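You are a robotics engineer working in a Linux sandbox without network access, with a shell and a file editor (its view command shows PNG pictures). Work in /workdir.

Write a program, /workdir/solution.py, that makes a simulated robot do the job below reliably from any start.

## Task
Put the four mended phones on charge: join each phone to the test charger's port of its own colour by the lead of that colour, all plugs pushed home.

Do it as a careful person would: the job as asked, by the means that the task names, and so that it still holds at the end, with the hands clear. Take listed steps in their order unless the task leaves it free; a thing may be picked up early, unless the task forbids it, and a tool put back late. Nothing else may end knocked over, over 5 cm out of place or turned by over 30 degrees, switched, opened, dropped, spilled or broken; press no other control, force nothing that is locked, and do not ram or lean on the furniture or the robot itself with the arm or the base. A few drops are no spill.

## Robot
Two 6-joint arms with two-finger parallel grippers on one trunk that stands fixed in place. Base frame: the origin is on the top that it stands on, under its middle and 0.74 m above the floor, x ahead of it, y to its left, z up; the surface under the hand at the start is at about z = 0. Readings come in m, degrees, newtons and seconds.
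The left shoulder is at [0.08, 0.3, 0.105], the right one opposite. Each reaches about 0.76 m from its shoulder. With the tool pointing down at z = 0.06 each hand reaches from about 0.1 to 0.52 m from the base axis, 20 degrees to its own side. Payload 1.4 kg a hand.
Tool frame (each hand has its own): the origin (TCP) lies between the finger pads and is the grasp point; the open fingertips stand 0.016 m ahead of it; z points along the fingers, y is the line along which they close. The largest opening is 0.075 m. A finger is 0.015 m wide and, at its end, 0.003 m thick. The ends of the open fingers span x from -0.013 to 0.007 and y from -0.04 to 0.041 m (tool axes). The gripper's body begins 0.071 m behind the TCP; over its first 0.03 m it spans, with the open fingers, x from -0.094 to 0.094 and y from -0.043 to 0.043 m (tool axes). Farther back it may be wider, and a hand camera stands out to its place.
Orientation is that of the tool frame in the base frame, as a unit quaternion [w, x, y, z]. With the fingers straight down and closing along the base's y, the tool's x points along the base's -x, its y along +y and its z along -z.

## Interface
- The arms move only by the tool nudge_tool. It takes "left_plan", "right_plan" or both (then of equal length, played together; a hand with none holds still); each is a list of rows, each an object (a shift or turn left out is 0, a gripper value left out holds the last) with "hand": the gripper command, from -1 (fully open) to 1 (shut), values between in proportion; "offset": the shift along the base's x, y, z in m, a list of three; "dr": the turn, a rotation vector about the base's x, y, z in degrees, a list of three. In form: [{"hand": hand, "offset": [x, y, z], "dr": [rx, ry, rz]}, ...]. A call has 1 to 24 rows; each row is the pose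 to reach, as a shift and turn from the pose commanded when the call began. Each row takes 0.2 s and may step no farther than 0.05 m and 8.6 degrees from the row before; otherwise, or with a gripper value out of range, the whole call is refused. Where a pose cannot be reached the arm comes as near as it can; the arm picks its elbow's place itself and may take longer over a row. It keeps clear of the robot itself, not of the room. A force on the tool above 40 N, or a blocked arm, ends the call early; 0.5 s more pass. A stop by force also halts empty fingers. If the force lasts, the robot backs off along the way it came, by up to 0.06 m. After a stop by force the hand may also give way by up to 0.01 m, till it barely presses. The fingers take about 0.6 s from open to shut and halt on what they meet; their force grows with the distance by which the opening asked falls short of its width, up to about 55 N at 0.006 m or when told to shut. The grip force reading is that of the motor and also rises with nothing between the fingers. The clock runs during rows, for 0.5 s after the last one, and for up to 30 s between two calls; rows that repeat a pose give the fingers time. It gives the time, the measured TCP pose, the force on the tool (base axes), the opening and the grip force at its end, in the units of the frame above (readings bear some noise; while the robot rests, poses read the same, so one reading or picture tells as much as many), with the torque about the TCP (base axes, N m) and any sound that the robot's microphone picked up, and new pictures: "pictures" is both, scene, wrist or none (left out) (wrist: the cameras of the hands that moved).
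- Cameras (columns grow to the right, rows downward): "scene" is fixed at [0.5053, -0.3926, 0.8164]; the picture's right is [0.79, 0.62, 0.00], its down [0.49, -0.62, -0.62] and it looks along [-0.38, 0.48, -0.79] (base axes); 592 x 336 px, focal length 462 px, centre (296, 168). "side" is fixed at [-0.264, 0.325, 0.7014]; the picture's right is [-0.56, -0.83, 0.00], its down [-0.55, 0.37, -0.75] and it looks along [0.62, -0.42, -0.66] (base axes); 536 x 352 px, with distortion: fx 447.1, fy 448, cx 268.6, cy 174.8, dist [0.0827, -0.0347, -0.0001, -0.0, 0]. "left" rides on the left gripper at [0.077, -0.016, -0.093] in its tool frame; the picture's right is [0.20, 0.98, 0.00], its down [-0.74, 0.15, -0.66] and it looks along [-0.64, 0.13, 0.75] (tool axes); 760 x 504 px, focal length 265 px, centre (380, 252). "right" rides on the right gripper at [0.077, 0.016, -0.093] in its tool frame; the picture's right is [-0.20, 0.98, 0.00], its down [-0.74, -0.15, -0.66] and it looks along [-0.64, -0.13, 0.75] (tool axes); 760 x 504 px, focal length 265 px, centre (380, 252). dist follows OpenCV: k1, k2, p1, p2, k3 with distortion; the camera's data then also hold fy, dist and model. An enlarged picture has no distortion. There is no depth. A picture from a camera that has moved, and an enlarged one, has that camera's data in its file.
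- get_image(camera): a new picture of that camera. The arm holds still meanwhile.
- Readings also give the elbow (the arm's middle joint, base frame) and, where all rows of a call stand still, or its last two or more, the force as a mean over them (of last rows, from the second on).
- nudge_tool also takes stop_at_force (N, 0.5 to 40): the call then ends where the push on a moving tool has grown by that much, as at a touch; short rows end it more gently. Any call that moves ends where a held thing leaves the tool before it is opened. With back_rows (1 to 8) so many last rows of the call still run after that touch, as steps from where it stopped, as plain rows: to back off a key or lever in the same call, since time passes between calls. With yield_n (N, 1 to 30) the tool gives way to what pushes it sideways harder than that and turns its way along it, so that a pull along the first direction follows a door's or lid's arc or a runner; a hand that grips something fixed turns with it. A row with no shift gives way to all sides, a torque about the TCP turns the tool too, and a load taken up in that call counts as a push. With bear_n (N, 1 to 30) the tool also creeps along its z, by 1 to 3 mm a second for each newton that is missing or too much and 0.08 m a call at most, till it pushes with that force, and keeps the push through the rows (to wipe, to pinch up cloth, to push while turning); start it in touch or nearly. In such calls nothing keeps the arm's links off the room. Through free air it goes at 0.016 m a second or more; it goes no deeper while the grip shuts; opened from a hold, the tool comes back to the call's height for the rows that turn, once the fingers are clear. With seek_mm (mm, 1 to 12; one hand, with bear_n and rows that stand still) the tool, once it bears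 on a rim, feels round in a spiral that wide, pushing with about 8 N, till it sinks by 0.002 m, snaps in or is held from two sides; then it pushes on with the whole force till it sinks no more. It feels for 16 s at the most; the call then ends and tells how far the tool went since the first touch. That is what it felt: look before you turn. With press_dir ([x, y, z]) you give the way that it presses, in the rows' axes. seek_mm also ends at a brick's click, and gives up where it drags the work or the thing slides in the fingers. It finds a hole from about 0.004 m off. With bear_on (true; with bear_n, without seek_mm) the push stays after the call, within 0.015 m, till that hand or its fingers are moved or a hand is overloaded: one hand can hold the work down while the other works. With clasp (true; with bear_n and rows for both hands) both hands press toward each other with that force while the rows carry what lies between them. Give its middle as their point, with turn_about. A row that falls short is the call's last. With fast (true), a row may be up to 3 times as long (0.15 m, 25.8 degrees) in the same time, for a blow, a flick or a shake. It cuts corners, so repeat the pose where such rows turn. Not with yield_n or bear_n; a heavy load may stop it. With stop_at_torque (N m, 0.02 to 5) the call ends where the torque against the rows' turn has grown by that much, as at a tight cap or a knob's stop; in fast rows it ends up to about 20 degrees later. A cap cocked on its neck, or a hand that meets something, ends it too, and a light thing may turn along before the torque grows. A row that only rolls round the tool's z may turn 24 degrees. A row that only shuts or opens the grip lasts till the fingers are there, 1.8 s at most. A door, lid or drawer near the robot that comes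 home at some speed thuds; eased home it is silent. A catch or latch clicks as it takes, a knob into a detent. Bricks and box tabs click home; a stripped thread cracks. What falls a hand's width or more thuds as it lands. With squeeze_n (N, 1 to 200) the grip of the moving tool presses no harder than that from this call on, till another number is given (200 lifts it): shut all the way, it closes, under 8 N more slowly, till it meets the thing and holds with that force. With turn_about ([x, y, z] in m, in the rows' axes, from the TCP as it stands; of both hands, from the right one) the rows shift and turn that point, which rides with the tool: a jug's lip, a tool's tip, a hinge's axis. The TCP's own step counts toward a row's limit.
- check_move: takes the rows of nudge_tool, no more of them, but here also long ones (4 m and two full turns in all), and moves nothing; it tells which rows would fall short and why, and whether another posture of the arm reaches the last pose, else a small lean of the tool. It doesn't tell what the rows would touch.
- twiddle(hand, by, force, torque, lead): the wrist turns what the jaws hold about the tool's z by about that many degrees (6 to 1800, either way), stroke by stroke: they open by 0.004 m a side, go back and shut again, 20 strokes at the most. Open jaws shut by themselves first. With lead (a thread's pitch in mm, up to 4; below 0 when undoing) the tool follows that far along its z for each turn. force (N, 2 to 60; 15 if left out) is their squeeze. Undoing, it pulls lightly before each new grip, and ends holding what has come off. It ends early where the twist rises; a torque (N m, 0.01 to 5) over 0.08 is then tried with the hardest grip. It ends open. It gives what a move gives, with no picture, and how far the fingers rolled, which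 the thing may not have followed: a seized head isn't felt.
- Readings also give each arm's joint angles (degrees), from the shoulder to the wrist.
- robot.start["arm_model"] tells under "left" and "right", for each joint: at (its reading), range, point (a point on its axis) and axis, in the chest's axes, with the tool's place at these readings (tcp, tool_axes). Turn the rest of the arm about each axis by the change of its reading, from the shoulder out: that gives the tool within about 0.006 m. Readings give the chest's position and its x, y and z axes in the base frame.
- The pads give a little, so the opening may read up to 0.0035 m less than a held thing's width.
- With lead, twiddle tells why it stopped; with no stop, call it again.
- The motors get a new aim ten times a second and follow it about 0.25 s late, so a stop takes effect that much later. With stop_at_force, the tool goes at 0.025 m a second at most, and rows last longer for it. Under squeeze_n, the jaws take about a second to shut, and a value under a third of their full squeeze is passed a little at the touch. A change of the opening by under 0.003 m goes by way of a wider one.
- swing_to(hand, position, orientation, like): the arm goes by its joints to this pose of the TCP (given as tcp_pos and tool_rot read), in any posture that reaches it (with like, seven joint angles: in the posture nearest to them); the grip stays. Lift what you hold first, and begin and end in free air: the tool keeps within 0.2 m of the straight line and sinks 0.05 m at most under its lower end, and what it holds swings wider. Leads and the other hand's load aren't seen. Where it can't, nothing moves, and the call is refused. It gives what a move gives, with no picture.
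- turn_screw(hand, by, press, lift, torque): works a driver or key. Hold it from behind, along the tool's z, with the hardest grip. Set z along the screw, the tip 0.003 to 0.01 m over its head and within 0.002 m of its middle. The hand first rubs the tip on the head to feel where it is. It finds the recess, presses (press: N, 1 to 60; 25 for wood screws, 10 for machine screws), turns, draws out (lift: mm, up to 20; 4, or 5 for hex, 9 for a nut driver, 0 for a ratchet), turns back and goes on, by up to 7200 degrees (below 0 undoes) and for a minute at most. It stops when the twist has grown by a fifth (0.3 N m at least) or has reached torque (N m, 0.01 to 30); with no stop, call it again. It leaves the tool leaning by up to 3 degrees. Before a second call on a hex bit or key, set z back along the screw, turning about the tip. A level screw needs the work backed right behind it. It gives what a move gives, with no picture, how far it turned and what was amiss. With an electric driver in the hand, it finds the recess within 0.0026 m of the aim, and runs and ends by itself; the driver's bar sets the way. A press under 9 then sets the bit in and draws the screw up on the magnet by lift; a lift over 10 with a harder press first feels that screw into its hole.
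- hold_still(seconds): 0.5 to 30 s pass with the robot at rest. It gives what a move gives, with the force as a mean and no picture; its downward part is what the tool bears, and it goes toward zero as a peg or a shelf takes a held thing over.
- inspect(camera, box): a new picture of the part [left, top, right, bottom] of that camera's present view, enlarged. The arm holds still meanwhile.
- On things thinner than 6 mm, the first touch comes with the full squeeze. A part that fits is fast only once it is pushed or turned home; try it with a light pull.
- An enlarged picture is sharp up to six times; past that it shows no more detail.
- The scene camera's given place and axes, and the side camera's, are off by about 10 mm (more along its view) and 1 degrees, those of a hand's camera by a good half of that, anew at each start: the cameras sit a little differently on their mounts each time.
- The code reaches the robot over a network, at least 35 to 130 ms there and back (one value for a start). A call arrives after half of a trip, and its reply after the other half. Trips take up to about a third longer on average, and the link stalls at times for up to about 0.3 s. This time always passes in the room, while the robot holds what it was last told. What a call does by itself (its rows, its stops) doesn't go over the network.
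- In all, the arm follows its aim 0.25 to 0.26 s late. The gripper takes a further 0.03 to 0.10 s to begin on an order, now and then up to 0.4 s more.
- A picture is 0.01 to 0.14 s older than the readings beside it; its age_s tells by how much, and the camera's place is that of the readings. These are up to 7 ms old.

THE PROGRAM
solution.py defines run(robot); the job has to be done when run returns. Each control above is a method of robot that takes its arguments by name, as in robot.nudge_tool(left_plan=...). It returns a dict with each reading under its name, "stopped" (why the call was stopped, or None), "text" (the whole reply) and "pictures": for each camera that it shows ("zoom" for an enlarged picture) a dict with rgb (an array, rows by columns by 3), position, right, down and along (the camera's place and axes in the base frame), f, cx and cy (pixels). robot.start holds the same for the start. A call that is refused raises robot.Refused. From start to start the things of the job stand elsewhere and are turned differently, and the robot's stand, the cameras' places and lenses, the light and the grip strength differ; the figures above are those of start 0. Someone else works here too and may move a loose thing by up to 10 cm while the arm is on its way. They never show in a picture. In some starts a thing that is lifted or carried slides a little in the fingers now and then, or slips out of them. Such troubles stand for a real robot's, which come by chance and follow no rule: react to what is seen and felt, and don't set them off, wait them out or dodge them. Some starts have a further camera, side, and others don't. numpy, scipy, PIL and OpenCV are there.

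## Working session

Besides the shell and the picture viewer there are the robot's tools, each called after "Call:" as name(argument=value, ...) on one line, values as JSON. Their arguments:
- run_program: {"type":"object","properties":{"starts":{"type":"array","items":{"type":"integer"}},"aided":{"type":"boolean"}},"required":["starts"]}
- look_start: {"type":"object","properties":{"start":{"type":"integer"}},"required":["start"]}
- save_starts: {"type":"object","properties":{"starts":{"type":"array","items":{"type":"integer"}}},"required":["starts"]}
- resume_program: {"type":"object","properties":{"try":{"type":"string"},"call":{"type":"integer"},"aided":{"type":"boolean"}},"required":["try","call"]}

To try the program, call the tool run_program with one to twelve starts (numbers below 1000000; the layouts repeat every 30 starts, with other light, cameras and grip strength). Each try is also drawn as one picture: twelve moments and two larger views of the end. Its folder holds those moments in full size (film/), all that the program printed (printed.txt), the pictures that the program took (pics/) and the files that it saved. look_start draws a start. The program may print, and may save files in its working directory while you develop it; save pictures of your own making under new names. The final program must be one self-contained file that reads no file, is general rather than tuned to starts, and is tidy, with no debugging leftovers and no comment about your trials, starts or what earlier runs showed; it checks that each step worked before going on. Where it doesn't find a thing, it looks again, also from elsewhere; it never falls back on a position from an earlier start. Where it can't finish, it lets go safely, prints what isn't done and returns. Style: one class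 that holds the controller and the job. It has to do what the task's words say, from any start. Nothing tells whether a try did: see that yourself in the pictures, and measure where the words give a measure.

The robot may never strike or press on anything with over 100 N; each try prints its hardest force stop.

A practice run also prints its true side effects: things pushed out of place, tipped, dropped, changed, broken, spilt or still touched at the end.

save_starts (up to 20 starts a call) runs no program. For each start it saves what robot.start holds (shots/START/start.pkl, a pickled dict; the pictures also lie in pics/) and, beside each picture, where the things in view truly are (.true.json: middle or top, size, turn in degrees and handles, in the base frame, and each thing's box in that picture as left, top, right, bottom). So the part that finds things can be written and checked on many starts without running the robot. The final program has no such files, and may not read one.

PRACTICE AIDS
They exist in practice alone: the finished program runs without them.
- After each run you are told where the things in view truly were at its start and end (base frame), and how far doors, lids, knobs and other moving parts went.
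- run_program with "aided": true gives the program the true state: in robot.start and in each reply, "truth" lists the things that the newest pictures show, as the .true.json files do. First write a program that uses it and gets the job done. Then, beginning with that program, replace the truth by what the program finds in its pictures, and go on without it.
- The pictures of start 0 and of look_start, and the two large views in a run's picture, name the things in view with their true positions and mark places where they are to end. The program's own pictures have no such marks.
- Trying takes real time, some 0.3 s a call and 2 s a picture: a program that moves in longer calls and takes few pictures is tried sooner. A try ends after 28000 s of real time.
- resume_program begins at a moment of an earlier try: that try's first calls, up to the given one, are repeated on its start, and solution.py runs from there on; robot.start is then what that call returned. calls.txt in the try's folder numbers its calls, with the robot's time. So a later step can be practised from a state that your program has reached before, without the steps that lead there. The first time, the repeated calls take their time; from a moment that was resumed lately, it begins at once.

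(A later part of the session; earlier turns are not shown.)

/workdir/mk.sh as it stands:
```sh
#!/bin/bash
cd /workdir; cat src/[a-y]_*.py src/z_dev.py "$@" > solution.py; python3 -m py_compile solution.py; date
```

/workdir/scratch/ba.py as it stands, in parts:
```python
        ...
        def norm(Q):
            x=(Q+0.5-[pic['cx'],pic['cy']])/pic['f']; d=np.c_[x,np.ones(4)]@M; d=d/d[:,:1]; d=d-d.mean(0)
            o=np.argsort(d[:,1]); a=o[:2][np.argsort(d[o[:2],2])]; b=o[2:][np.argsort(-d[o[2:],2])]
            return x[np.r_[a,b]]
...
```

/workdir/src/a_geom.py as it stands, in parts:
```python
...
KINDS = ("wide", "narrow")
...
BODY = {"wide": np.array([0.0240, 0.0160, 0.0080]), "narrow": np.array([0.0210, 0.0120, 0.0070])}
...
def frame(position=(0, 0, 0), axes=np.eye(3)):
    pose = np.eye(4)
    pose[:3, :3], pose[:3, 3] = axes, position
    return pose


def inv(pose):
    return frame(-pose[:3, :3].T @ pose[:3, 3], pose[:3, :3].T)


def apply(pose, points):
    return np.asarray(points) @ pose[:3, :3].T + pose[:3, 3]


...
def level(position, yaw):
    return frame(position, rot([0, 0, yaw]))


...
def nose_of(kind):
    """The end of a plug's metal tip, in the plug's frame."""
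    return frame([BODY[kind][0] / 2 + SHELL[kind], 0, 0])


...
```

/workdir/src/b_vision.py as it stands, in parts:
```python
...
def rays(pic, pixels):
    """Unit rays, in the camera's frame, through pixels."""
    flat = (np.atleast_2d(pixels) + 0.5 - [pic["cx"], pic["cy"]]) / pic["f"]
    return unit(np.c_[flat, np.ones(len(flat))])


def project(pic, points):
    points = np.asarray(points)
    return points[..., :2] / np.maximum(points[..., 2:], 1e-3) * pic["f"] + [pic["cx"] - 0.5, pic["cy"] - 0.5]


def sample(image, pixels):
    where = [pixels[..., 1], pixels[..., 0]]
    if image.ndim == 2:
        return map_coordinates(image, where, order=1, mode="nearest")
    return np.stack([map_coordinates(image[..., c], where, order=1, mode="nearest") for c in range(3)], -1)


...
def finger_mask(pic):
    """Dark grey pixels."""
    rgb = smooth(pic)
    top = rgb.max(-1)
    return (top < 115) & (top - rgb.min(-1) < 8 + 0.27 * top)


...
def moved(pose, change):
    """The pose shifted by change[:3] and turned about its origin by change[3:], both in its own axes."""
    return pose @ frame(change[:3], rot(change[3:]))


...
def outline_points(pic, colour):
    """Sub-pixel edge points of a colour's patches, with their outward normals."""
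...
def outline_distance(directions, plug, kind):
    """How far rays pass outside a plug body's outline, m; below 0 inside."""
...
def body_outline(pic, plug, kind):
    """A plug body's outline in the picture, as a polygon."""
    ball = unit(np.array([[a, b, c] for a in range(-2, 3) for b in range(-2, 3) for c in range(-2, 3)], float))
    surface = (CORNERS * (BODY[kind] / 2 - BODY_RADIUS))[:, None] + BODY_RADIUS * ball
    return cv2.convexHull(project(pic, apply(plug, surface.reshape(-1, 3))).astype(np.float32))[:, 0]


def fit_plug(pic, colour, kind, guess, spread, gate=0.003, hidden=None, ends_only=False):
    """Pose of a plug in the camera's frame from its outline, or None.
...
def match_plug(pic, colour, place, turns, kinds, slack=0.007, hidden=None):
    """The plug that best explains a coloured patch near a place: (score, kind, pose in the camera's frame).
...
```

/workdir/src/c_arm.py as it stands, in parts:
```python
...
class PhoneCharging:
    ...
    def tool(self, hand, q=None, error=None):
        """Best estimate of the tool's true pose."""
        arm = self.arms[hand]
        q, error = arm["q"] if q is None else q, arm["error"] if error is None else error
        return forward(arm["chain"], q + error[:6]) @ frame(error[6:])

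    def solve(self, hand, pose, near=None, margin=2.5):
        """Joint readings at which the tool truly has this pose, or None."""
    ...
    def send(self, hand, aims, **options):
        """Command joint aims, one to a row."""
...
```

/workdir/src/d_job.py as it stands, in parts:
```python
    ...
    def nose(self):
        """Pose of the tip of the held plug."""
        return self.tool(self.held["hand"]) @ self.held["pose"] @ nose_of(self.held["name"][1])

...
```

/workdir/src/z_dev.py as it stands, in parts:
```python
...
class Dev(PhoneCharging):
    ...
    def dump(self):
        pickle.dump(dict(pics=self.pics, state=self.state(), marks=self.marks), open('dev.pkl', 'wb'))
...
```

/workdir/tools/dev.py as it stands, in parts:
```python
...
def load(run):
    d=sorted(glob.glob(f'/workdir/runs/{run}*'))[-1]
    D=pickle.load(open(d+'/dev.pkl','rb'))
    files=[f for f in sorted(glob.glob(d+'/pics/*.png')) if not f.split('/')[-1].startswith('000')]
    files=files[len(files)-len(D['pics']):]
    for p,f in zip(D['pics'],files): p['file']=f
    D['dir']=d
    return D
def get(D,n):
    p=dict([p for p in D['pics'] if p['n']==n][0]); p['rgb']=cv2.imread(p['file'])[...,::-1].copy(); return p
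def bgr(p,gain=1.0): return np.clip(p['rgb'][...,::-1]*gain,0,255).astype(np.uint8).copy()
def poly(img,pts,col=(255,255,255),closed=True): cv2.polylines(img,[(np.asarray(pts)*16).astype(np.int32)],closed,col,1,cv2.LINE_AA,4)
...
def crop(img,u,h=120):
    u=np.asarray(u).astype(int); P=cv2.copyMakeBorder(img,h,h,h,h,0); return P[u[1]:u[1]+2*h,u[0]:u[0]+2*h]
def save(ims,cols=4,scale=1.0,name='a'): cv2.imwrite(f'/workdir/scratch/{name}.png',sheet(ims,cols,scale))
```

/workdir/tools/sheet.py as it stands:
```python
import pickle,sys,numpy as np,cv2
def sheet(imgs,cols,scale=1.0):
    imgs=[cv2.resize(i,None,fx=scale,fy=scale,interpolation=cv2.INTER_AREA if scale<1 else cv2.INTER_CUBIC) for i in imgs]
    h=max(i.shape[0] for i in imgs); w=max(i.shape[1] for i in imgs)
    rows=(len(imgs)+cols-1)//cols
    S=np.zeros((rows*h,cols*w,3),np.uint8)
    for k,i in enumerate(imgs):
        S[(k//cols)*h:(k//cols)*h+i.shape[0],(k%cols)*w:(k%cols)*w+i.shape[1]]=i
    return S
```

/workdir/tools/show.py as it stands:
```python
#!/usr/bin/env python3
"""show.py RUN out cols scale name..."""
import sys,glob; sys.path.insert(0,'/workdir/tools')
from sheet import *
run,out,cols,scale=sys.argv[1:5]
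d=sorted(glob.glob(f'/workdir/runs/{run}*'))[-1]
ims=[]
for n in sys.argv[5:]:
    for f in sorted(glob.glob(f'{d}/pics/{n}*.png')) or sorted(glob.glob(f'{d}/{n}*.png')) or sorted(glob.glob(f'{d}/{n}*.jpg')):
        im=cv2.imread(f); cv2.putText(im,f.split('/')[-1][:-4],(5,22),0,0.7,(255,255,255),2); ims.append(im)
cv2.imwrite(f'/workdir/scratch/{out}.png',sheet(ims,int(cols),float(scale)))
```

View /workdir/scratch/a.png

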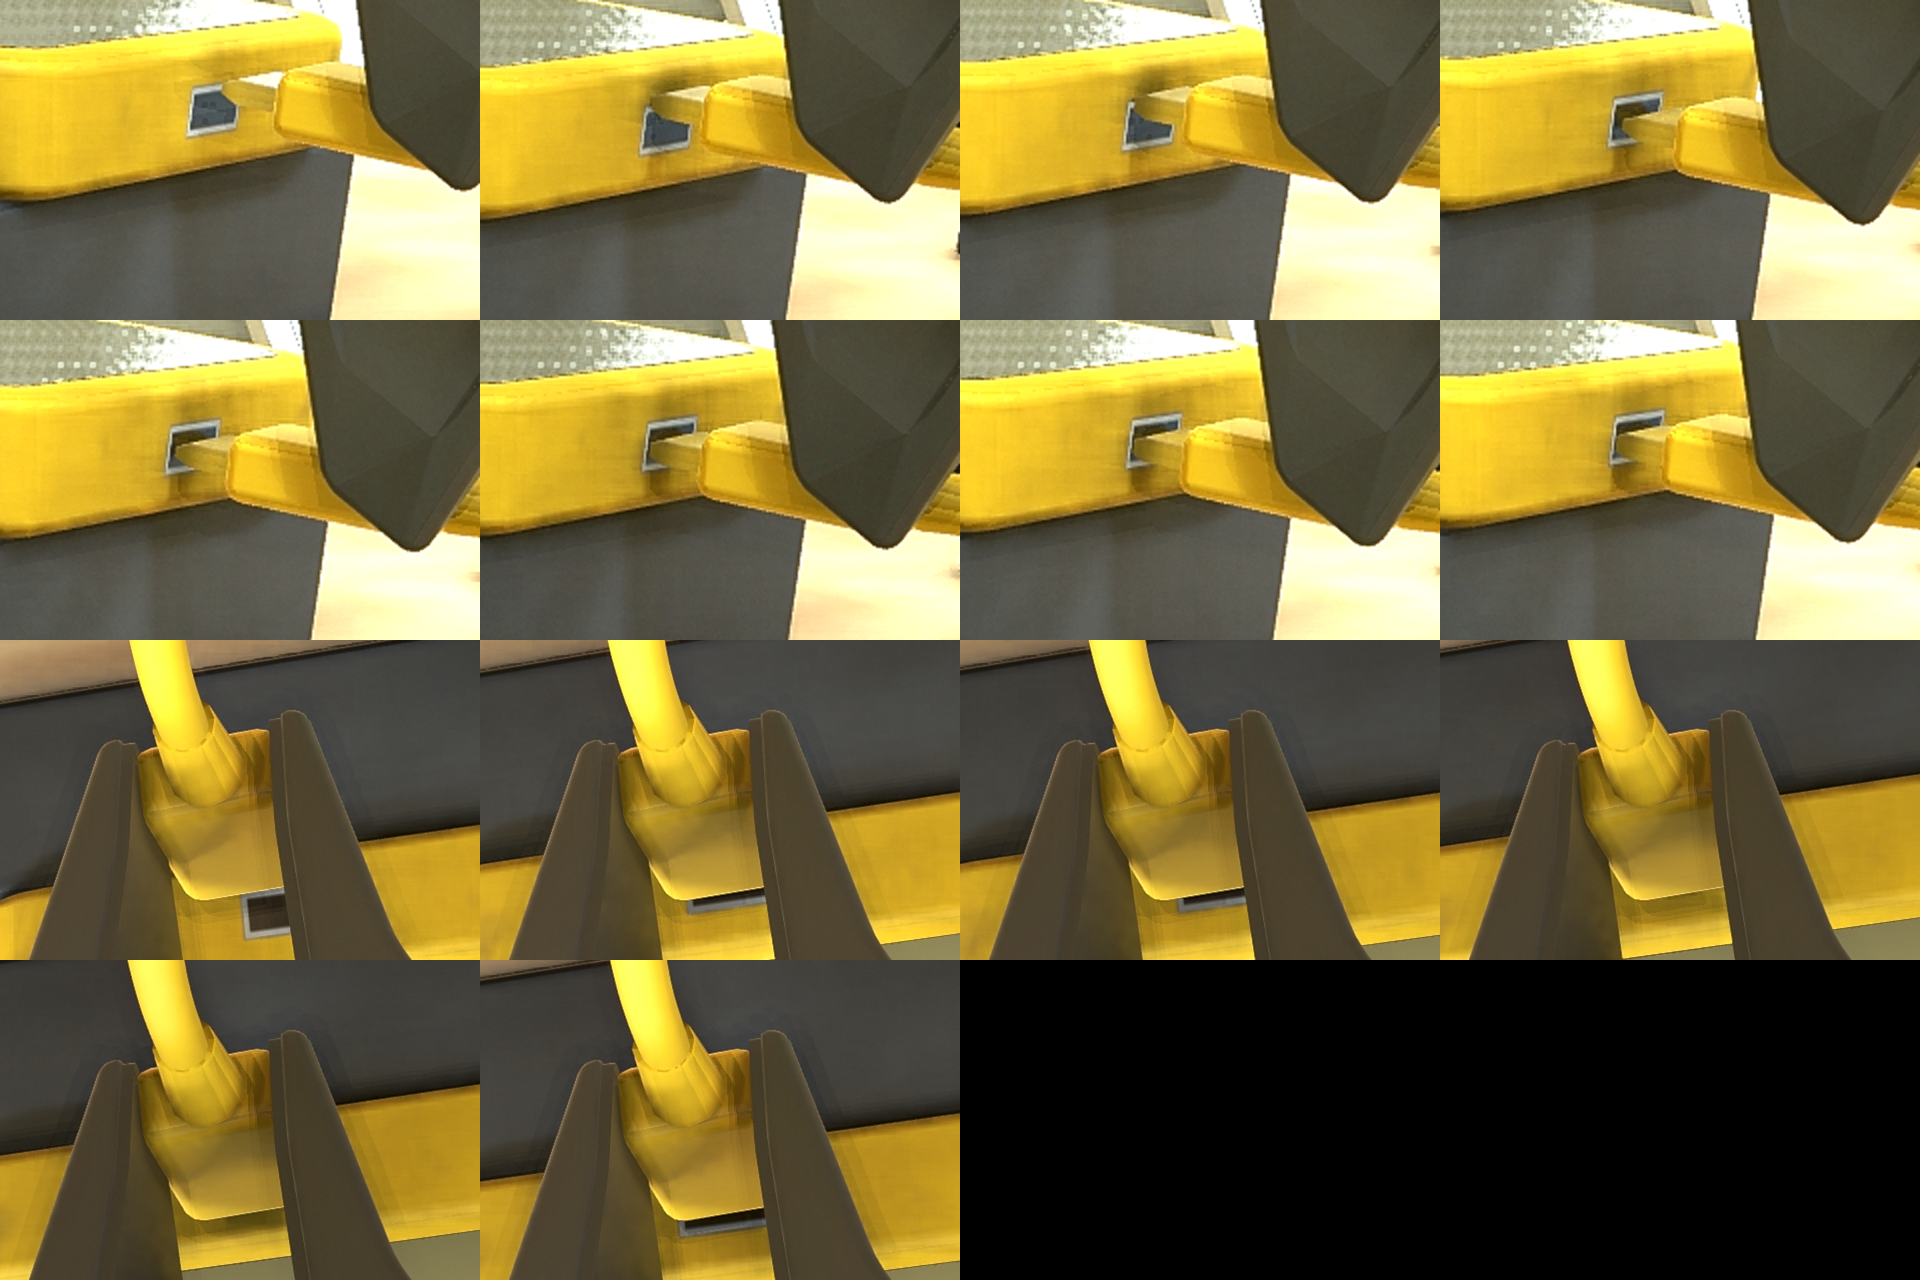

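```bash
cd /workdir; cat > scratch/t5.py <<'E'
exec(open('/workdir/tools/dev.py').read())
D=load('015'); held=D['state']['held']['pose']
def draw(p,plug,k=4,kind='narrow',u=None,h=90,gain=1.2):
    img=cv2.resize(bgr(p,gain),None,fx=k,fy=k,interpolation=cv2.INTER_CUBIC)
    up=lambda P:(P+0.5)*k-0.5
    poly(img,up(body_outline(p,plug,kind)))
    L=BODY[kind][0]/2
    for z in (-1,1): poly(img,up(project(p,apply(plug,[[L,-.0042,z*.0013],[L+.007,-.0042,z*.0013],[L+.007,.0042,z*.0013],[L,.0042,z*.0013]]))),(255,0,0))
    return crop(img,up(project(p,plug[:3,3]+plug[:3,0]*0.004)),h*k)
ims=[]
p=get(D,58); plug=inv(p['mount'])@held; ims.append(draw(p,plug)); c=inv(plug)[:3,3]; print(c*1e3,np.degrees(np.arctan2(c[2],-c[0])))
for n in (50,52):
    p=get(D,n); f=fit_plug(p,'yellow','narrow',inv(p['pose'])@level([0.309,0.0549,0.0057],np.radians(-12)),np.array([.005]*3+[6,6,8]),hidden=finger_mask(p)); ims.append(draw(p,f['pose'],6 ,h=60))
    c=inv(f['pose'])[:3,3]; print(c*1e3,np.degrees(np.arctan2(c[2],-c[0])))
p=get(D,61); ims.append(cv2.resize(bgr(p,1.8)[20:290,60:330][::-1,::-1],(720,720),interpolation=cv2.INTER_CUBIC))
save(ims,2,1.0)
E
python3 scratch/t5.py
```

```text
[-122.24   16.27   56.03] 24.62495218105788
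[-120.65   13.77   92.05] 37.33981621421132
[-122.11   12.72   56.02] 24.64239775545107
```

View /workdir/scratch/a.png

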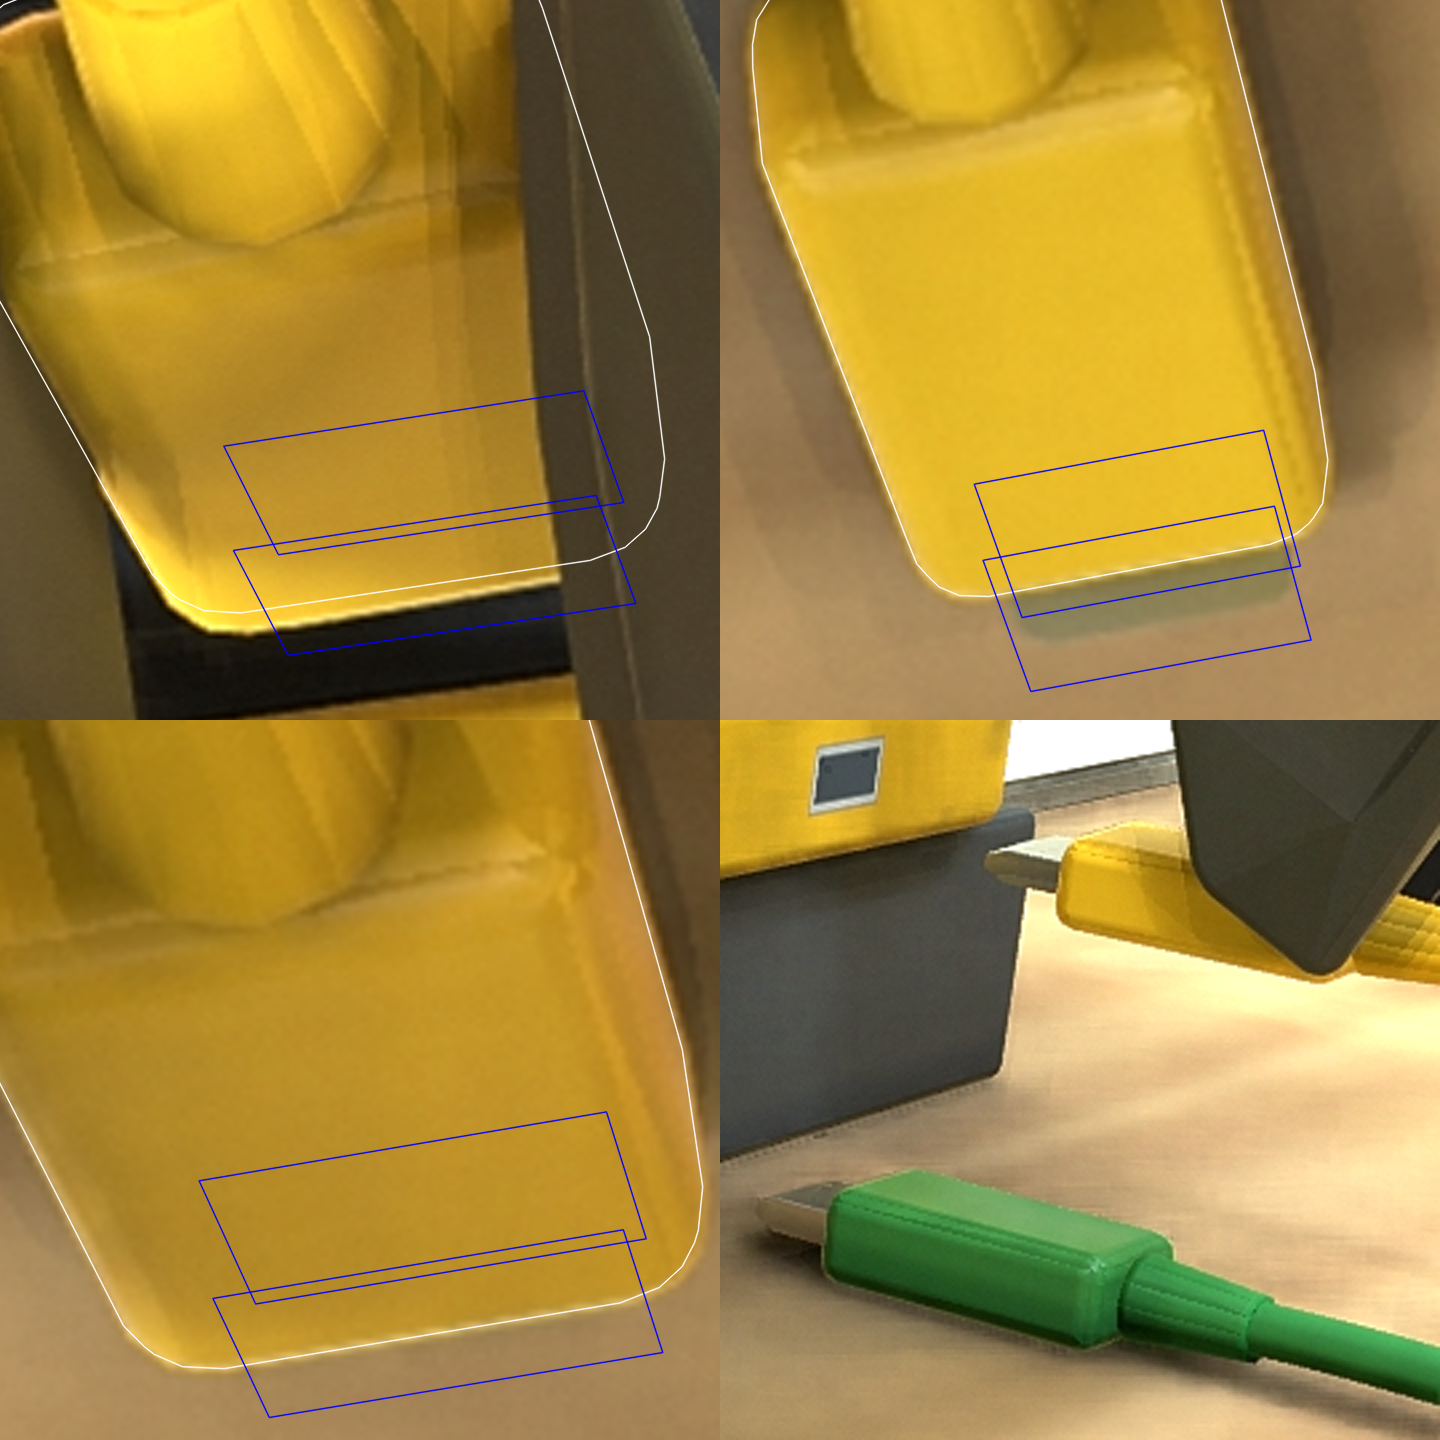

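```bash
cd /workdir; cat > scratch/t7.py <<'E'
exec(open('/workdir/tools/dev.py').read())
D=load('015'); D4=load('014')
cases=[]
def add(D,n,colour,kind,off=(0.011,-0.003,0)):
    p=get(D,n); t=p['truth'][f'{kind} {colour} plug']
    g=inv(p['pose'])@level(np.array(t['centre'])+off,np.radians(t['yaw']+90))
    sc,k,pose=match_plug(p,colour,g[:3,3],[g[:3,:3]],[kind],0.02)
    f=fit_plug(p,colour,kind,pose,np.array([.005]*3+[6,6,8]),hidden=finger_mask(p))
    print(n,colour,kind,round(sc,2),f and round(f['share'],2))
    if f and f['share']>0.5:
        pts,nor=outline_points(p,colour); r=rays(p,pts); d=outline_distance(r,f['pose'],kind)
        ok=(np.abs(d)<0.0005)&(sample(finger_mask(p).astype(np.float32),pts+4*nor)<0.5)&(outline_distance(rays(p,pts+nor),f['pose'],kind)-d>0.8*f['pose'][2,3]/p['f'])
        cases.append((kind,r[ok],f['pose'],n,colour))
for n in (37,39,50,52): add(D,n,'yellow','narrow')
add(D,61,'green','narrow'); add(D4,50,'yellow','wide')
for kind in KINDS:
  cs=[c for c in cases if c[0]==kind]
  B0=BODY[kind].copy()
  for r in (0.8,1.2,1.5,1.75,2.0,2.4):
    BODY_RADIUS=r*1e-3
    out=[]
    for free in (1e-6,1e-3):
        def f(x):
            BODY[kind]=B0+[x[0],0,x[1]]
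            o=np.concatenate([outline_distance(c[1],moved(c[2],x[2+6*i:8+6*i]),kind) for i,c in enumerate(cs)])/1e-4
            return np.r_[np.sign(o)*np.sqrt(np.log1p(o*o)),x[:2]/free]
        s=least_squares(f,np.zeros(2+6*len(cs)),x_scale=[.001]*2+([.001]*3+[.03]*3)*len(cs),method='lm')
        out.append(f"cost {2*s.cost:.0f} dL,dH {s.x[:2]*1e3} dist {np.array([np.linalg.norm(moved(c[2],s.x[2+6*i:8+6*i])[:3,3])-np.linalg.norm(c[2][:3,3]) for i,c in enumerate(cs)])*1e3}")
    print(kind,r,*out)
  BODY[kind]=B0
E
python3 scratch/t7.py
```

```text
37 yellow narrow 0.95 0.68
39 yellow narrow 0.91 0.85
50 yellow narrow 0.94 0.9
52 yellow narrow 0.9 0.86
61 green narrow 0.91 0.45
50 yellow wide 0.96 0.87
wide 0.8 cost 23 dL,dH [ 0. -0.] dist [7.58] cost 17 dL,dH [ 0.24 -0.13] dist [7.73]
wide 1.2 cost 13 dL,dH [ 0. -0.] dist [5.06] cost 13 dL,dH [ 0.11 -0.01] dist [5.3]
wide 1.5 cost 9 dL,dH [-0.  0.] dist [3.2] cost 8 dL,dH [0.01 0.08] dist [3.45]
wide 1.75 cost 9 dL,dH [-0.  0.] dist [1.62] cost 5 dL,dH [-0.08  0.15] dist [1.86]
wide 2.0 cost 13 dL,dH [-0.  0.] dist [-0.03] cost 4 dL,dH [-0.17  0.22] dist [0.24]
wide 2.4 cost 24 dL,dH [-0.  0.] dist [-2.7] cost 8 dL,dH [-0.3   0.33] dist [-2.39]
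narrow 0.8 cost 189 dL,dH [ 0. -0.] dist [5.74 5.42 4.14 5.1 ] cost 129 dL,dH [ 1.28 -0.94] dist [4.58 3.56 2.91 3.41]
narrow 1.2 cost 137 dL,dH [ 0. -0.] dist [4.08 3.76 2.95 3.62] cost 101 dL,dH [ 1.2  -0.66] dist [3.12 2.47 2.03 2.45]
narrow 1.5 cost 88 dL,dH [ 0. -0.] dist [2.79 2.46 1.92 2.45] cost 65 dL,dH [ 1.19 -0.43] dist [1.98 1.67 1.33 1.75]
narrow 1.75 cost 57 dL,dH [ 0. -0.] dist [1.45 1.26 0.94 1.17] cost 40 dL,dH [ 1.2  -0.27] dist [0.95 0.86 0.62 0.9 ]
narrow 2.0 cost 55 dL,dH [ 0. -0.] dist [ 0.03  0.02 -0.05 -0.08] cost 42 dL,dH [ 1.2  -0.12] dist [-0.09 -0.06 -0.13 -0.01]
narrow 2.4 cost 109 dL,dH [0. 0.] dist [-2.19 -1.86 -1.49 -1.79] cost 96 dL,dH [1.19 0.17] dist [-1.55 -1.37 -1.12 -1.22]
```

```bash
cd /workdir; cat > scratch/e7.py <<'E'
RESUME=('015_start0','watch')
def experiment(job):
    hand='right'; arm=job.arms[hand]; base=frame([-0.002,0,0.005])@job.tool(hand); rng=np.random.default_rng(1)
    np.set_printoptions(precision=2,suppress=True,linewidth=200,formatter={'float':lambda v:f'{v:5.2f}'})
    log=[]
    for k in range(8):
        pose=frame(rng.uniform(-0.002,0.002,3))@base; target=job.solve(hand,pose); goal=pose@job.held['pose']@nose_of('narrow')
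        for it in range(4):
            miss=target-arm['q']; q0=arm['q'].copy(); a0=arm['aim'].copy(); lead=a0-q0
            mid=arm['edges'].mean(0); half=(arm['edges'][1]-arm['edges'][0])/2
            act=np.abs(miss)>np.radians([.03,.03,.03,.05,.05,.15]); way=np.sign(miss)
            new=np.where(way>0,np.maximum(lead,mid+0.75*half),np.minimum(lead,mid-0.75*half))
            aim=np.where(act,target+new,a0)
            job.send(hand,[a0+(aim-a0)*s for s in (0.6,0.9,1,1)])
            log.append((q0,a0,aim,arm['q'].copy()))
            print(k,it,'err',(job.nose()[:3,3]-goal[:3,3])*1e3,'want',np.degrees(miss),'got',np.degrees(arm['q']-q0),'lead',np.degrees(aim-arm['q']))
    pickle.dump(log,open('log.pkl','wb'))
E
./mk.sh scratch/e7.py
```

```text
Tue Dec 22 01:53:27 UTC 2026
```

Call:
resume_program(try="015_start0", call=61)

```text
start 0: the program ran to its end; ended at 150 s after 32 calls; force stops 0; side effects: ch lead yellow c is still touched; picture: runs/017_start0/film.png
truly, at the start (base frame, m): green lead middle [0.271, -0.092, 0.002]; wide green plug middle [0.36, -0.061, 0.004], turned -93.0 degrees; narrow green plug middle [0.356, -0.133, 0.004], turned -93.0 degrees; red lead middle [0.219, 0.275, 0.002]; wide red plug middle [0.277, 0.201, 0.004], turned -119.0 degrees; narrow red plug middle [0.312, 0.264, 0.004], turned -119.0 degrees; blue lead middle [0.177, -0.024, 0.003]; wide blue plug middle [0.271, -0.019, 0.004], turned -110.0 degrees; narrow blue plug middle [0.248, -0.085, 0.004], turned -109.0 degrees; yellow lead middle [0.194, 0.145, 0.002]; wide yellow plug middle [0.252, 0.071, 0.004], turned -120.0 degrees; narrow yellow plug middle [0.287, 0.134, 0.004], turned -120.0 degrees; green phone middle [0.459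, 0.275, 0.031], turned -90.0 degrees; large camera middle [0.365, -0.309, 0.016], turned -86.0 degrees; logic board middle [0.365, -0.365, 0.015], turned -86.0 degrees; red phone middle [0.459, 0.187, 0.031], turned -90.0 degrees
truly, at the end (base frame, m): green lead middle [0.271, -0.092, 0.002]; wide green plug middle [0.36, -0.061, 0.004], turned -93.0 degrees; narrow green plug middle [0.356, -0.133, 0.004], turned -93.0 degrees; red lead middle [0.219, 0.275, 0.002]; wide red plug middle [0.277, 0.201, 0.004], turned -119.0 degrees; narrow red plug middle [0.312, 0.264, 0.004], turned -119.0 degrees; blue lead middle [0.179, -0.028, 0.003]; wide blue plug middle [0.274, -0.027, 0.004], turned -110.0 degrees; narrow blue plug middle [0.248, -0.085, 0.004], turned -106.0 degrees; yellow lead middle [0.249, -0.098, 0.027]; wide yellow plug middle [0.283, 0.009, 0.008], turned 141.0 degrees; narrow yellow plug middle [0.351, -0.159, 0.033], turned -90.0 degrees; yellow phone middle [0.459, -0.155, 0.031], turned -90.0 degrees; blue phone middle [0.459, -0.067, 0.031], turned -90.0 degrees; large camera middle [0.365, -0.309, 0.016], turned -86.0 degrees; small camera middle [0.289, -0.309, 0.016], turned -90.0 degrees
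82]
4 0 err [-0.32 -0.82 -1.17] want [-0.18  0.32 -0.06 -0.12 -0.09 -0.15] got [-0.26  0.51 -0.08 -0.01 -0.06 -0.03] lead [-0.17  0.64 -0.59 -0.79 -0.48 -0.94]
4 1 err [-1.06  0.80 -0.95] want [ 0.08 -0.19  0.02 -0.11 -0.02 -0.12] got [ 0.23 -0.10  0.07 -0.07 -0.10 -0.05] lead [ 0.08 -0.70 -0.67 -0.83 -0.38 -0.89]
4 2 err [ 0.70 -0.86 -0.22] want [-0.15 -0.09 -0.06 -0.04  0.08 -0.07] got [-0.25 -0.06  0.01 -0.20  0.22 -0.09] lead [-0.15 -0.73 -0.73 -0.63  0.65 -0.80]
4 3 err [ 0.16  0.90 -0.22] want [ 0.10 -0.03 -0.07  0.16 -0.14  0.02] got [ 0.24 -0.00  0.01 -0.07 -0.10 -0.10] lead [ 0.09 -0.73 -0.81  0.54 -0.45 -0.70]
5 0 err [-0.51  0.22 -1.46] want [-0.62 -0.27  0.10  0.20 -0.22 -0.34] got [-0.51  0.01  0.06  0.24 -0.14 -0.20] lead [-0.36 -1.01  0.91  0.49 -0.53 -0.83]
5 1 err [-0.63  0.38 -1.62] want [-0.11 -0.28  0.03 -0.05 -0.08 -0.13] got [-0.04  0.01 -0.00  0.01 -0.14 -0.06] lead [-0.43 -1.30  0.95  0.48 -0.47 -0.77]
5 2 err [-0.14 -1.59  0.53] want [-0.07 -0.29  0.03 -0.05  0.06 -0.07] got [-0.26 -0.63  0.32 -0.16  0.09 -0.05] lead [-0.24 -0.96  0.66 -0.57  0.76 -0.71]
5 3 err [-1.06 -1.04 -1.34] want [ 0.20  0.34 -0.29  0.11 -0.03 -0.02] got [ 0.29  0.44 -0.15  0.22  0.25 -0.02] lead [ 0.14  0.71 -0.66  0.20  0.51 -0.69]
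6 0 err [-0.39 -0.92 -2.62] want [ 0.09 -0.34 -0.23  0.25 -0.21  0.17] got [ 0.00 -0.09  0.07 -0.05 -0.20  0.12] lead [ 0.32 -0.86 -0.95  0.61 -0.42  0.73]
6 1 err [-0.64 -0.75 -1.61] want [ 0.09 -0.25 -0.30  0.31 -0.02  0.05] got [ 0.05  0.00 -0.29  0.43  0.01  0.03] lead [ 0.36 -1.11 -0.96  0.49 -0.43  0.70]
6 2 err [-0.75  0.40 -0.93] want [ 0.04 -0.25 -0.00 -0.12 -0.03  0.02] got [ 0.11 -0.13  0.02 -0.07 -0.10  0.04] lead [ 0.28 -1.22 -0.97 -0.73 -0.33  0.66]
6 3 err [ 0.45 -1.33 -0.16] want [-0.07 -0.12 -0.02 -0.05  0.08 -0.03] got [-0.26 -0.10 -0.01 -0.04  0.15  0.02] lead [-0.07 -1.24 -0.97 -0.74  0.72  0.64]
7 0 err [-0.13 -0.53 -0.58] want [ 0.30  0.07 -0.33  0.25 -0.03  0.06] got [ 0.33  0.07 -0.18  0.12  0.12 -0.03] lead [ 0.21  0.82 -1.12  0.44  0.60  0.66]
7 1 err [-0.19 -0.15 -1.35] want [-0.02  0.00 -0.15  0.13 -0.15  0.09] got [-0.03  0.23 -0.15  0.11 -0.15  0.12] lead [ 0.24  0.58 -1.13  0.46 -0.41  0.54]
7 2 err [ 1.46  0.70  0.62] want [ 0.01 -0.23 -0.00  0.02 -0.00 -0.03] got [-0.06 -0.08 -0.27 -0.03 -0.08  0.01] lead [ 0.30 -0.77 -0.85  0.49 -0.33  0.53]
7 3 err [-0.54 -1.02 -2.03] want [ 0.07 -0.16  0.27  0.05  0.08 -0.05] got [ 0.01 -0.02  0.55 -0.16  0.16 -0.09] lead [ 0.35 -0.91  0.60  0.70  0.72  0.62]
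```

```bash
cd /workdir; cat runs/017_start0/printed.txt
```

```text
0 0 err [ 2.02  0.55  0.89] want [ 0.48 -0.43 -0.42  0.95  0.18  0.46] got [ 0.40 -0.25 -0.75  0.87  0.19  0.43] lead [ 0.31 -0.80 -0.87  0.39  0.78  0.72]
0 1 err [ 0.08 -0.24 -0.95] want [ 0.08 -0.18  0.33  0.08 -0.01  0.03] got [ 0.09  0.01  0.32  0.04  0.08  0.06] lead [ 0.30 -0.99  0.89  0.42  0.71  0.66]
0 2 err [-0.37  0.06 -1.23] want [-0.01 -0.19  0.01  0.03 -0.09 -0.03] got [ 0.03 -0.00  0.04  0.01 -0.08  0.07] lead [ 0.27 -1.18  0.86  0.41 -0.42  0.59]
0 3 err [ 0.08 -1.30  1.06] want [-0.04 -0.19 -0.03  0.02 -0.01 -0.10] got [-0.26 -0.55  0.17 -0.02 -0.04  0.13] lead [-0.04 -0.82  0.69  0.43 -0.37  0.45]
1 0 err [-1.18 -0.05 -0.76] want [-0.37  0.30 -0.38  0.17 -0.18 -0.79] got [-0.26  0.25 -0.20  0.20 -0.09 -0.25] lead [-0.36  0.86 -0.70  0.39 -0.50 -1.13]
1 1 err [-1.08 -0.57 -1.76] want [-0.11  0.04 -0.18 -0.04 -0.09 -0.54] got [-0.02  0.20 -0.02 -0.02  0.05 -0.50] lead [-0.45  0.70 -0.86  0.41 -0.64 -1.17]
1 2 err [-1.34 -1.03 -1.97] want [-0.08 -0.16 -0.16 -0.02 -0.14 -0.04] got [-0.18 -0.04  0.05  0.03 -0.29 -0.38] lead [-0.35 -0.73 -1.07  0.38 -0.50 -0.79]
1 3 err [-1.20  0.10 -1.41] want [ 0.10 -0.12 -0.21 -0.05  0.14  0.34] got [ 0.24 -0.06  0.01 -0.11  0.20  0.24] lead [ 0.09 -0.79 -1.28  0.49  0.74  0.79]
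2 0 err [ 0.42 -1.01 -0.94] want [-0.04 -0.14 -0.25  0.21 -0.01  0.21] got [-0.20 -0.01 -0.19  0.10  0.03  0.39] lead [-0.09 -0.93 -1.34  0.60  0.71  0.60]
2 1 err [ 0.05  0.46 -0.49] want [ 0.16 -0.14 -0.06  0.11 -0.04 -0.19] got [ 0.23 -0.06 -0.01 -0.03 -0.03 -0.16] lead [ 0.17 -1.00 -1.38  0.73  0.74 -0.61]
2 2 err [ 1.27 -0.85 -0.24] want [-0.06 -0.08 -0.04  0.13 -0.01 -0.02] got [-0.27  0.05 -0.09 -0.03  0.03  0.03] lead [-0.05 -1.13 -1.34  0.89  0.71 -0.64]
2 3 err [-0.45 -0.83  0.01] want [ 0.20 -0.13  0.04  0.16 -0.04 -0.05] got [ 0.20 -0.21  0.13  0.25  0.10 -0.17] lead [ 0.23 -1.04  0.80  0.81  0.61 -0.47]
3 0 err [-1.34 -1.24 -1.05] want [ 0.53 -0.33  0.36  0.00  0.06  0.63] got [ 0.49 -0.32  0.50  0.21  0.12  0.73] lead [ 0.27 -1.04  0.74  0.60  0.74  0.58]
3 1 err [-1.77 -0.39 -0.64] want [ 0.04 -0.00 -0.14 -0.21 -0.06 -0.10] got [ 0.12 -0.07 -0.02  0.06 -0.05  0.16] lead [ 0.19 -0.97 -0.64 -0.95 -0.42  0.42]
3 2 err [ 0.76 -0.01  0.15] want [-0.08  0.07 -0.12 -0.27 -0.01 -0.26] got [-0.16  0.08 -0.12 -0.42 -0.02 -0.10] lead [-0.18  0.80 -0.64 -0.80 -0.40 -0.75]
3 3 err [ 0.44  0.72  0.45] want [ 0.08 -0.01  0.00  0.15  0.01 -0.16] got [ 0.17 -0.03 -0.03  0.05  0.06 -0.10] lead [ 0.14  0.83 -0.61  0.41 -0.46 -0.82]
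4 0 err [-0.32 -0.82 -1.17] want [-0.18  0.32 -0.06 -0.12 -0.09 -0.15] got [-0.26  0.51 -0.08 -0.01 -0.06 -0.03] lead [-0.17  0.64 -0.59 -0.79 -0.48 -0.94]
4 1 err [-1.06  0.80 -0.95] want [ 0.08 -0.19  0.02 -0.11 -0.02 -0.12] got [ 0.23 -0.10  0.07 -0.07 -0.10 -0.05] lead [ 0.08 -0.70 -0.67 -0.83 -0.38 -0.89]
4 2 err [ 0.70 -0.86 -0.22] want [-0.15 -0.09 -0.06 -0.04  0.08 -0.07] got [-0.25 -0.06  0.01 -0.20  0.22 -0.09] lead [-0.15 -0.73 -0.73 -0.63  0.65 -0.80]
4 3 err [ 0.16  0.90 -0.22] want [ 0.10 -0.03 -0.07  0.16 -0.14  0.02] got [ 0.24 -0.00  0.01 -0.07 -0.10 -0.10] lead [ 0.09 -0.73 -0.81  0.54 -0.45 -0.70]
5 0 err [-0.51  0.22 -1.46] want [-0.62 -0.27  0.10  0.20 -0.22 -0.34] got [-0.51  0.01  0.06  0.24 -0.14 -0.20] lead [-0.36 -1.01  0.91  0.49 -0.53 -0.83]
5 1 err [-0.63  0.38 -1.62] want [-0.11 -0.28  0.03 -0.05 -0.08 -0.13] got [-0.04  0.01 -0.00  0.01 -0.14 -0.06] lead [-0.43 -1.30  0.95  0.48 -0.47 -0.77]
5 2 err [-0.14 -1.59  0.53] want [-0.07 -0.29  0.03 -0.05  0.06 -0.07] got [-0.26 -0.63  0.32 -0.16  0.09 -0.05] lead [-0.24 -0.96  0.66 -0.57  0.76 -0.71]
5 3 err [-1.06 -1.04 -1.34] want [ 0.20  0.34 -0.29  0.11 -0.03 -0.02] got [ 0.29  0.44 -0.15  0.22  0.25 -0.02] lead [ 0.14  0.71 -0.66  0.20  0.51 -0.69]
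6 0 err [-0.39 -0.92 -2.62] want [ 0.09 -0.34 -0.23  0.25 -0.21  0.17] got [ 0.00 -0.09  0.07 -0.05 -0.20  0.12] lead [ 0.32 -0.86 -0.95  0.61 -0.42  0.73]
6 1 err [-0.64 -0.75 -1.61] want [ 0.09 -0.25 -0.30  0.31 -0.02  0.05] got [ 0.05  0.00 -0.29  0.43  0.01  0.03] lead [ 0.36 -1.11 -0.96  0.49 -0.43  0.70]
6 2 err [-0.75  0.40 -0.93] want [ 0.04 -0.25 -0.00 -0.12 -0.03  0.02] got [ 0.11 -0.13  0.02 -0.07 -0.10  0.04] lead [ 0.28 -1.22 -0.97 -0.73 -0.33  0.66]
6 3 err [ 0.45 -1.33 -0.16] want [-0.07 -0.12 -0.02 -0.05  0.08 -0.03] got [-0.26 -0.10 -0.01 -0.04  0.15  0.02] lead [-0.07 -1.24 -0.97 -0.74  0.72  0.64]
7 0 err [-0.13 -0.53 -0.58] want [ 0.30  0.07 -0.33  0.25 -0.03  0.06] got [ 0.33  0.07 -0.18  0.12  0.12 -0.03] lead [ 0.21  0.82 -1.12  0.44  0.60  0.66]
7 1 err [-0.19 -0.15 -1.35] want [-0.02  0.00 -0.15  0.13 -0.15  0.09] got [-0.03  0.23 -0.15  0.11 -0.15  0.12] lead [ 0.24  0.58 -1.13  0.46 -0.41  0.54]
7 2 err [ 1.46  0.70  0.62] want [ 0.01 -0.23 -0.00  0.02 -0.00 -0.03] got [-0.06 -0.08 -0.27 -0.03 -0.08  0.01] lead [ 0.30 -0.77 -0.85  0.49 -0.33  0.53]
7 3 err [-0.54 -1.02 -2.03] want [ 0.07 -0.16  0.27  0.05  0.08 -0.05] got [ 0.01 -0.02  0.55 -0.16  0.16 -0.09] lead [ 0.35 -0.91  0.60  0.70  0.72  0.62]
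```

```bash
cd /workdir; ls runs/013_start0/film runs/013_start0/pics | tail -32 | tr '\n' ' '; python3 - <<'E'
exec(open('/workdir/tools/dev.py').read())
for run in ('013','015'):
    D=pickle.load(open(glob.glob(f'runs/{run}*/dev.pkl')[0],'rb'))
    for p in D['pics']:
        t=p.get('truth') or {}
        for k in ('wide red plug','wide yellow plug'):
            if k in t and (run=='013')==('red' in k): print(run,p['n'],k,t[k]['centre'],t[k]['yaw'],t[k]['tilt'],t[k]['foot_top_z'])
E
python3 tools/show.py 013 a 2 1.3 film/11 film/09; python3 tools/show.py 015 b 2 1.3 film/11 film/09 film/08 film/07
```

```text
000_side.json 000_side.png 002_zoom.json 002_zoom.png 005_zoom.json 005_zoom.png 006_zoom.json 006_zoom.png 008_zoom.json 008_zoom.png 009_zoom.json 009_zoom.png 012_zoom.json 012_zoom.png 013_zoom.json 013_zoom.png 017_zoom.json 017_zoom.png 019_zoom.json 019_zoom.png 020_zoom.json 020_zoom.png 021_zoom.json 021_zoom.png 024_zoom.json 024_zoom.png 025_zoom.json 025_zoom.png 027_zoom.json 027_zoom.png 028_zoom.json 028_zoom.png Traceback (most recent call last):
  File "<stdin>", line 3, in <module>
IndexError: list index out of range
```

View /workdir/scratch/b.png

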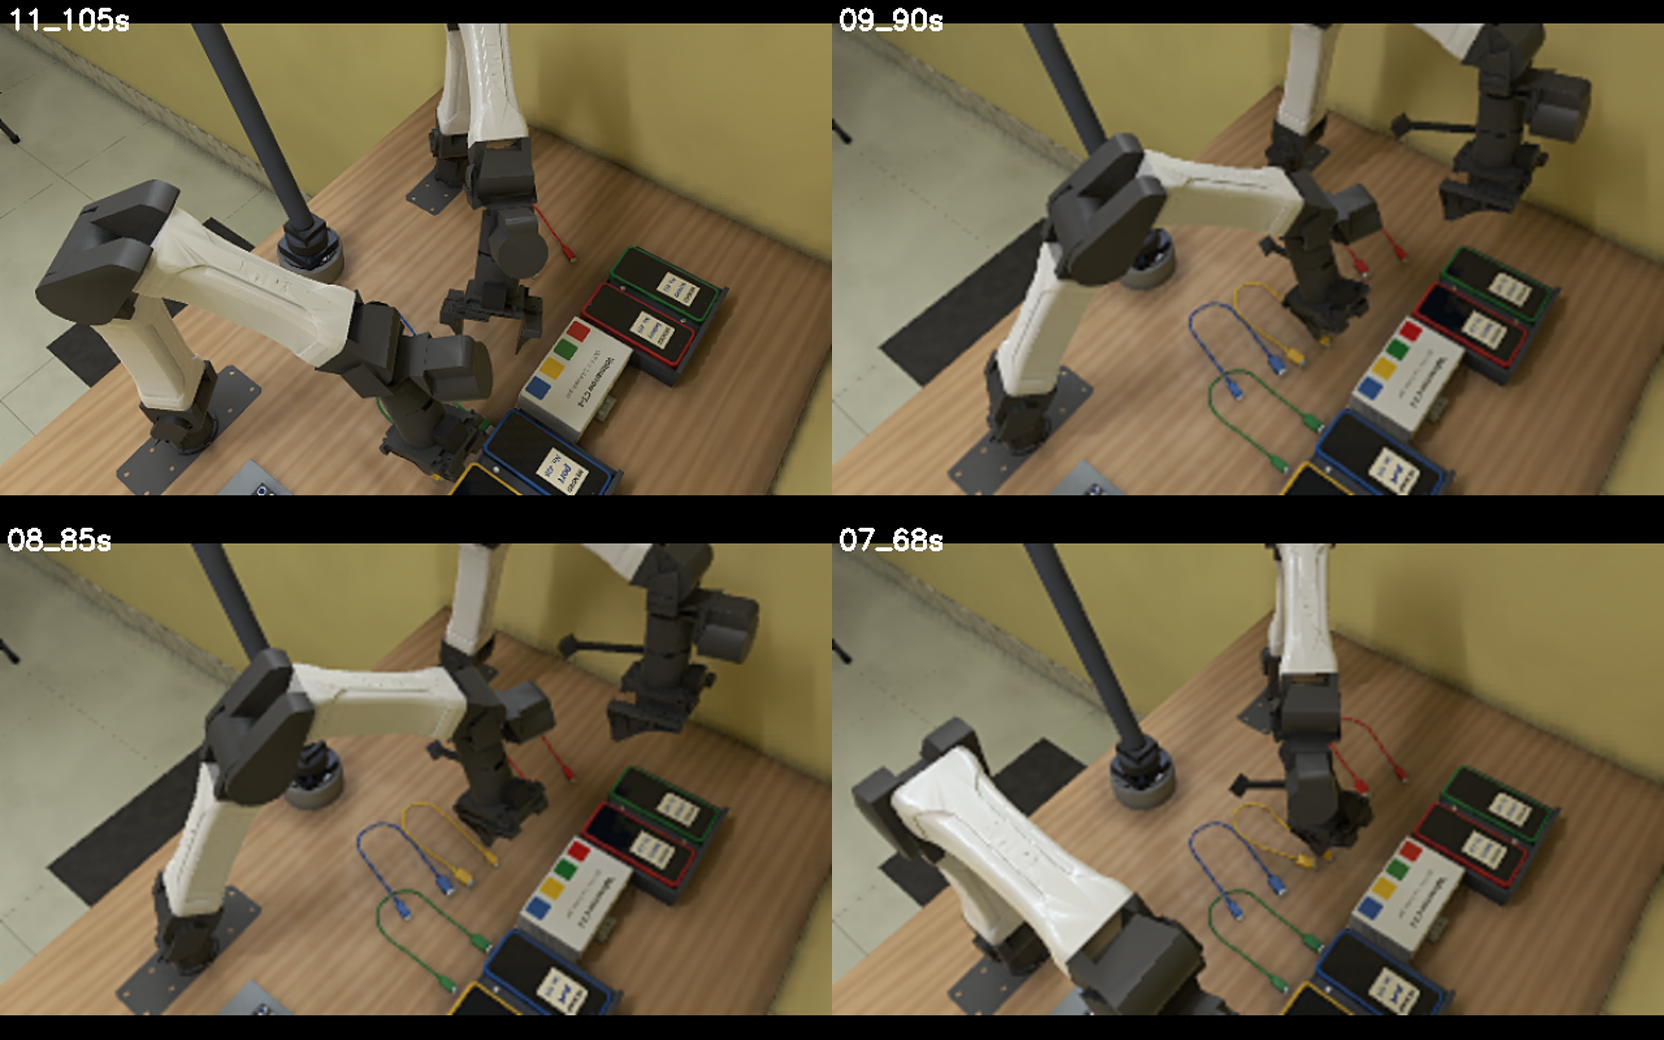

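```bash
cd /workdir; python3 - <<'E'
exec(open('/workdir/tools/dev.py').read())
for run in ('015',):
    D=pickle.load(open(glob.glob(f'runs/{run}*/dev.pkl')[0],'rb'))
    for p in D['pics']:
        t=p.get('truth') or {}
        for k in ('wide yellow plug',):
            if k in t: print(run,p['n'],k,t[k])
D=load('015'); p=get(D,60)
save([cv2.resize(bgr(p,1.3)[130:310,100:380][::-1,::-1],None,fx=4,fy=4,interpolation=cv2.INTER_CUBIC)],1,1.0)
E
tail -5 runs/013_start0/printed.txt | cut -c1-300; ls runs/013_start0
```

```text
015 35 wide yellow plug {'name': 'wide yellow plug', 'centre': [0.252, 0.071, 0.004], 'size': [0.016, 0.008, 0.042], 'yaw': -120.0, 'tilt': 90, 'foot_top_z': [0.0, 0.008]}
015 37 wide yellow plug {'name': 'wide yellow plug', 'centre': [0.252, 0.071, 0.004], 'size': [0.016, 0.008, 0.042], 'yaw': -120.0, 'tilt': 90, 'foot_top_z': [0.0, 0.008]}
015 39 wide yellow plug {'name': 'wide yellow plug', 'centre': [0.252, 0.071, 0.004], 'size': [0.016, 0.008, 0.042], 'yaw': -120.0, 'tilt': 90, 'foot_top_z': [0.0, 0.008]}
015 47 wide yellow plug {'name': 'wide yellow plug', 'centre': [0.285, 0.007, 0.004], 'size': [0.016, 0.008, 0.042], 'yaw': -94.0, 'tilt': 90, 'foot_top_z': [0.0, 0.008]}
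015 50 wide yellow plug {'name': 'wide yellow plug', 'centre': [0.285, 0.007, 0.004], 'size': [0.016, 0.008, 0.042], 'yaw': -94.0, 'tilt': 90, 'foot_top_z': [0.0, 0.008]}
015 52 wide yellow plug {'name': 'wide yellow plug', 'centre': [0.285, 0.007, 0.004], 'size': [0.016, 0.008, 0.042], 'yaw': -94.0, 'tilt': 90, 'foot_top_z': [0.0, 0.008]}
015 56 wide yellow plug {'name': 'wide yellow plug', 'centre': [0.283, -0.004, 0.009], 'size': [0.016, 0.008, 0.042], 'yaw': 138.0, 'tilt': 90, 'foot_top_z': [0.0, 0.017]}
015 58 wide yellow plug {'name': 'wide yellow plug', 'centre': [0.283, -0.005, 0.008], 'size': [0.016, 0.008, 0.042], 'yaw': 137.0, 'tilt': 89, 'foot_top_z': [0.0, 0.016]}
015 60 wide yellow plug {'name': 'wide yellow plug', 'centre': [0.283, -0.005, 0.008], 'size': [0.016, 0.008, 0.042], 'yaw': 137.0, 'tilt': 89, 'foot_top_z': [0.0, 0.016]}
015 61 wide yellow plug {'name': 'wide yellow plug', 'centre': [0.283, -0.005, 0.008], 'size': [0.016, 0.008, 0.042], 'yaw': 137.0, 'tilt': 89, 'foot_top_z': [0.0, 0.016]}
  File "solution.py", line 1086, in __getattr__
    f=getattr(self._r,name)
              ^^^^^^^
  [Previous line repeated 981 more times]
RecursionError: maximum recursion depth exceeded
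calls.txt
film
film.png
pics
printed.txt
solution.py
```

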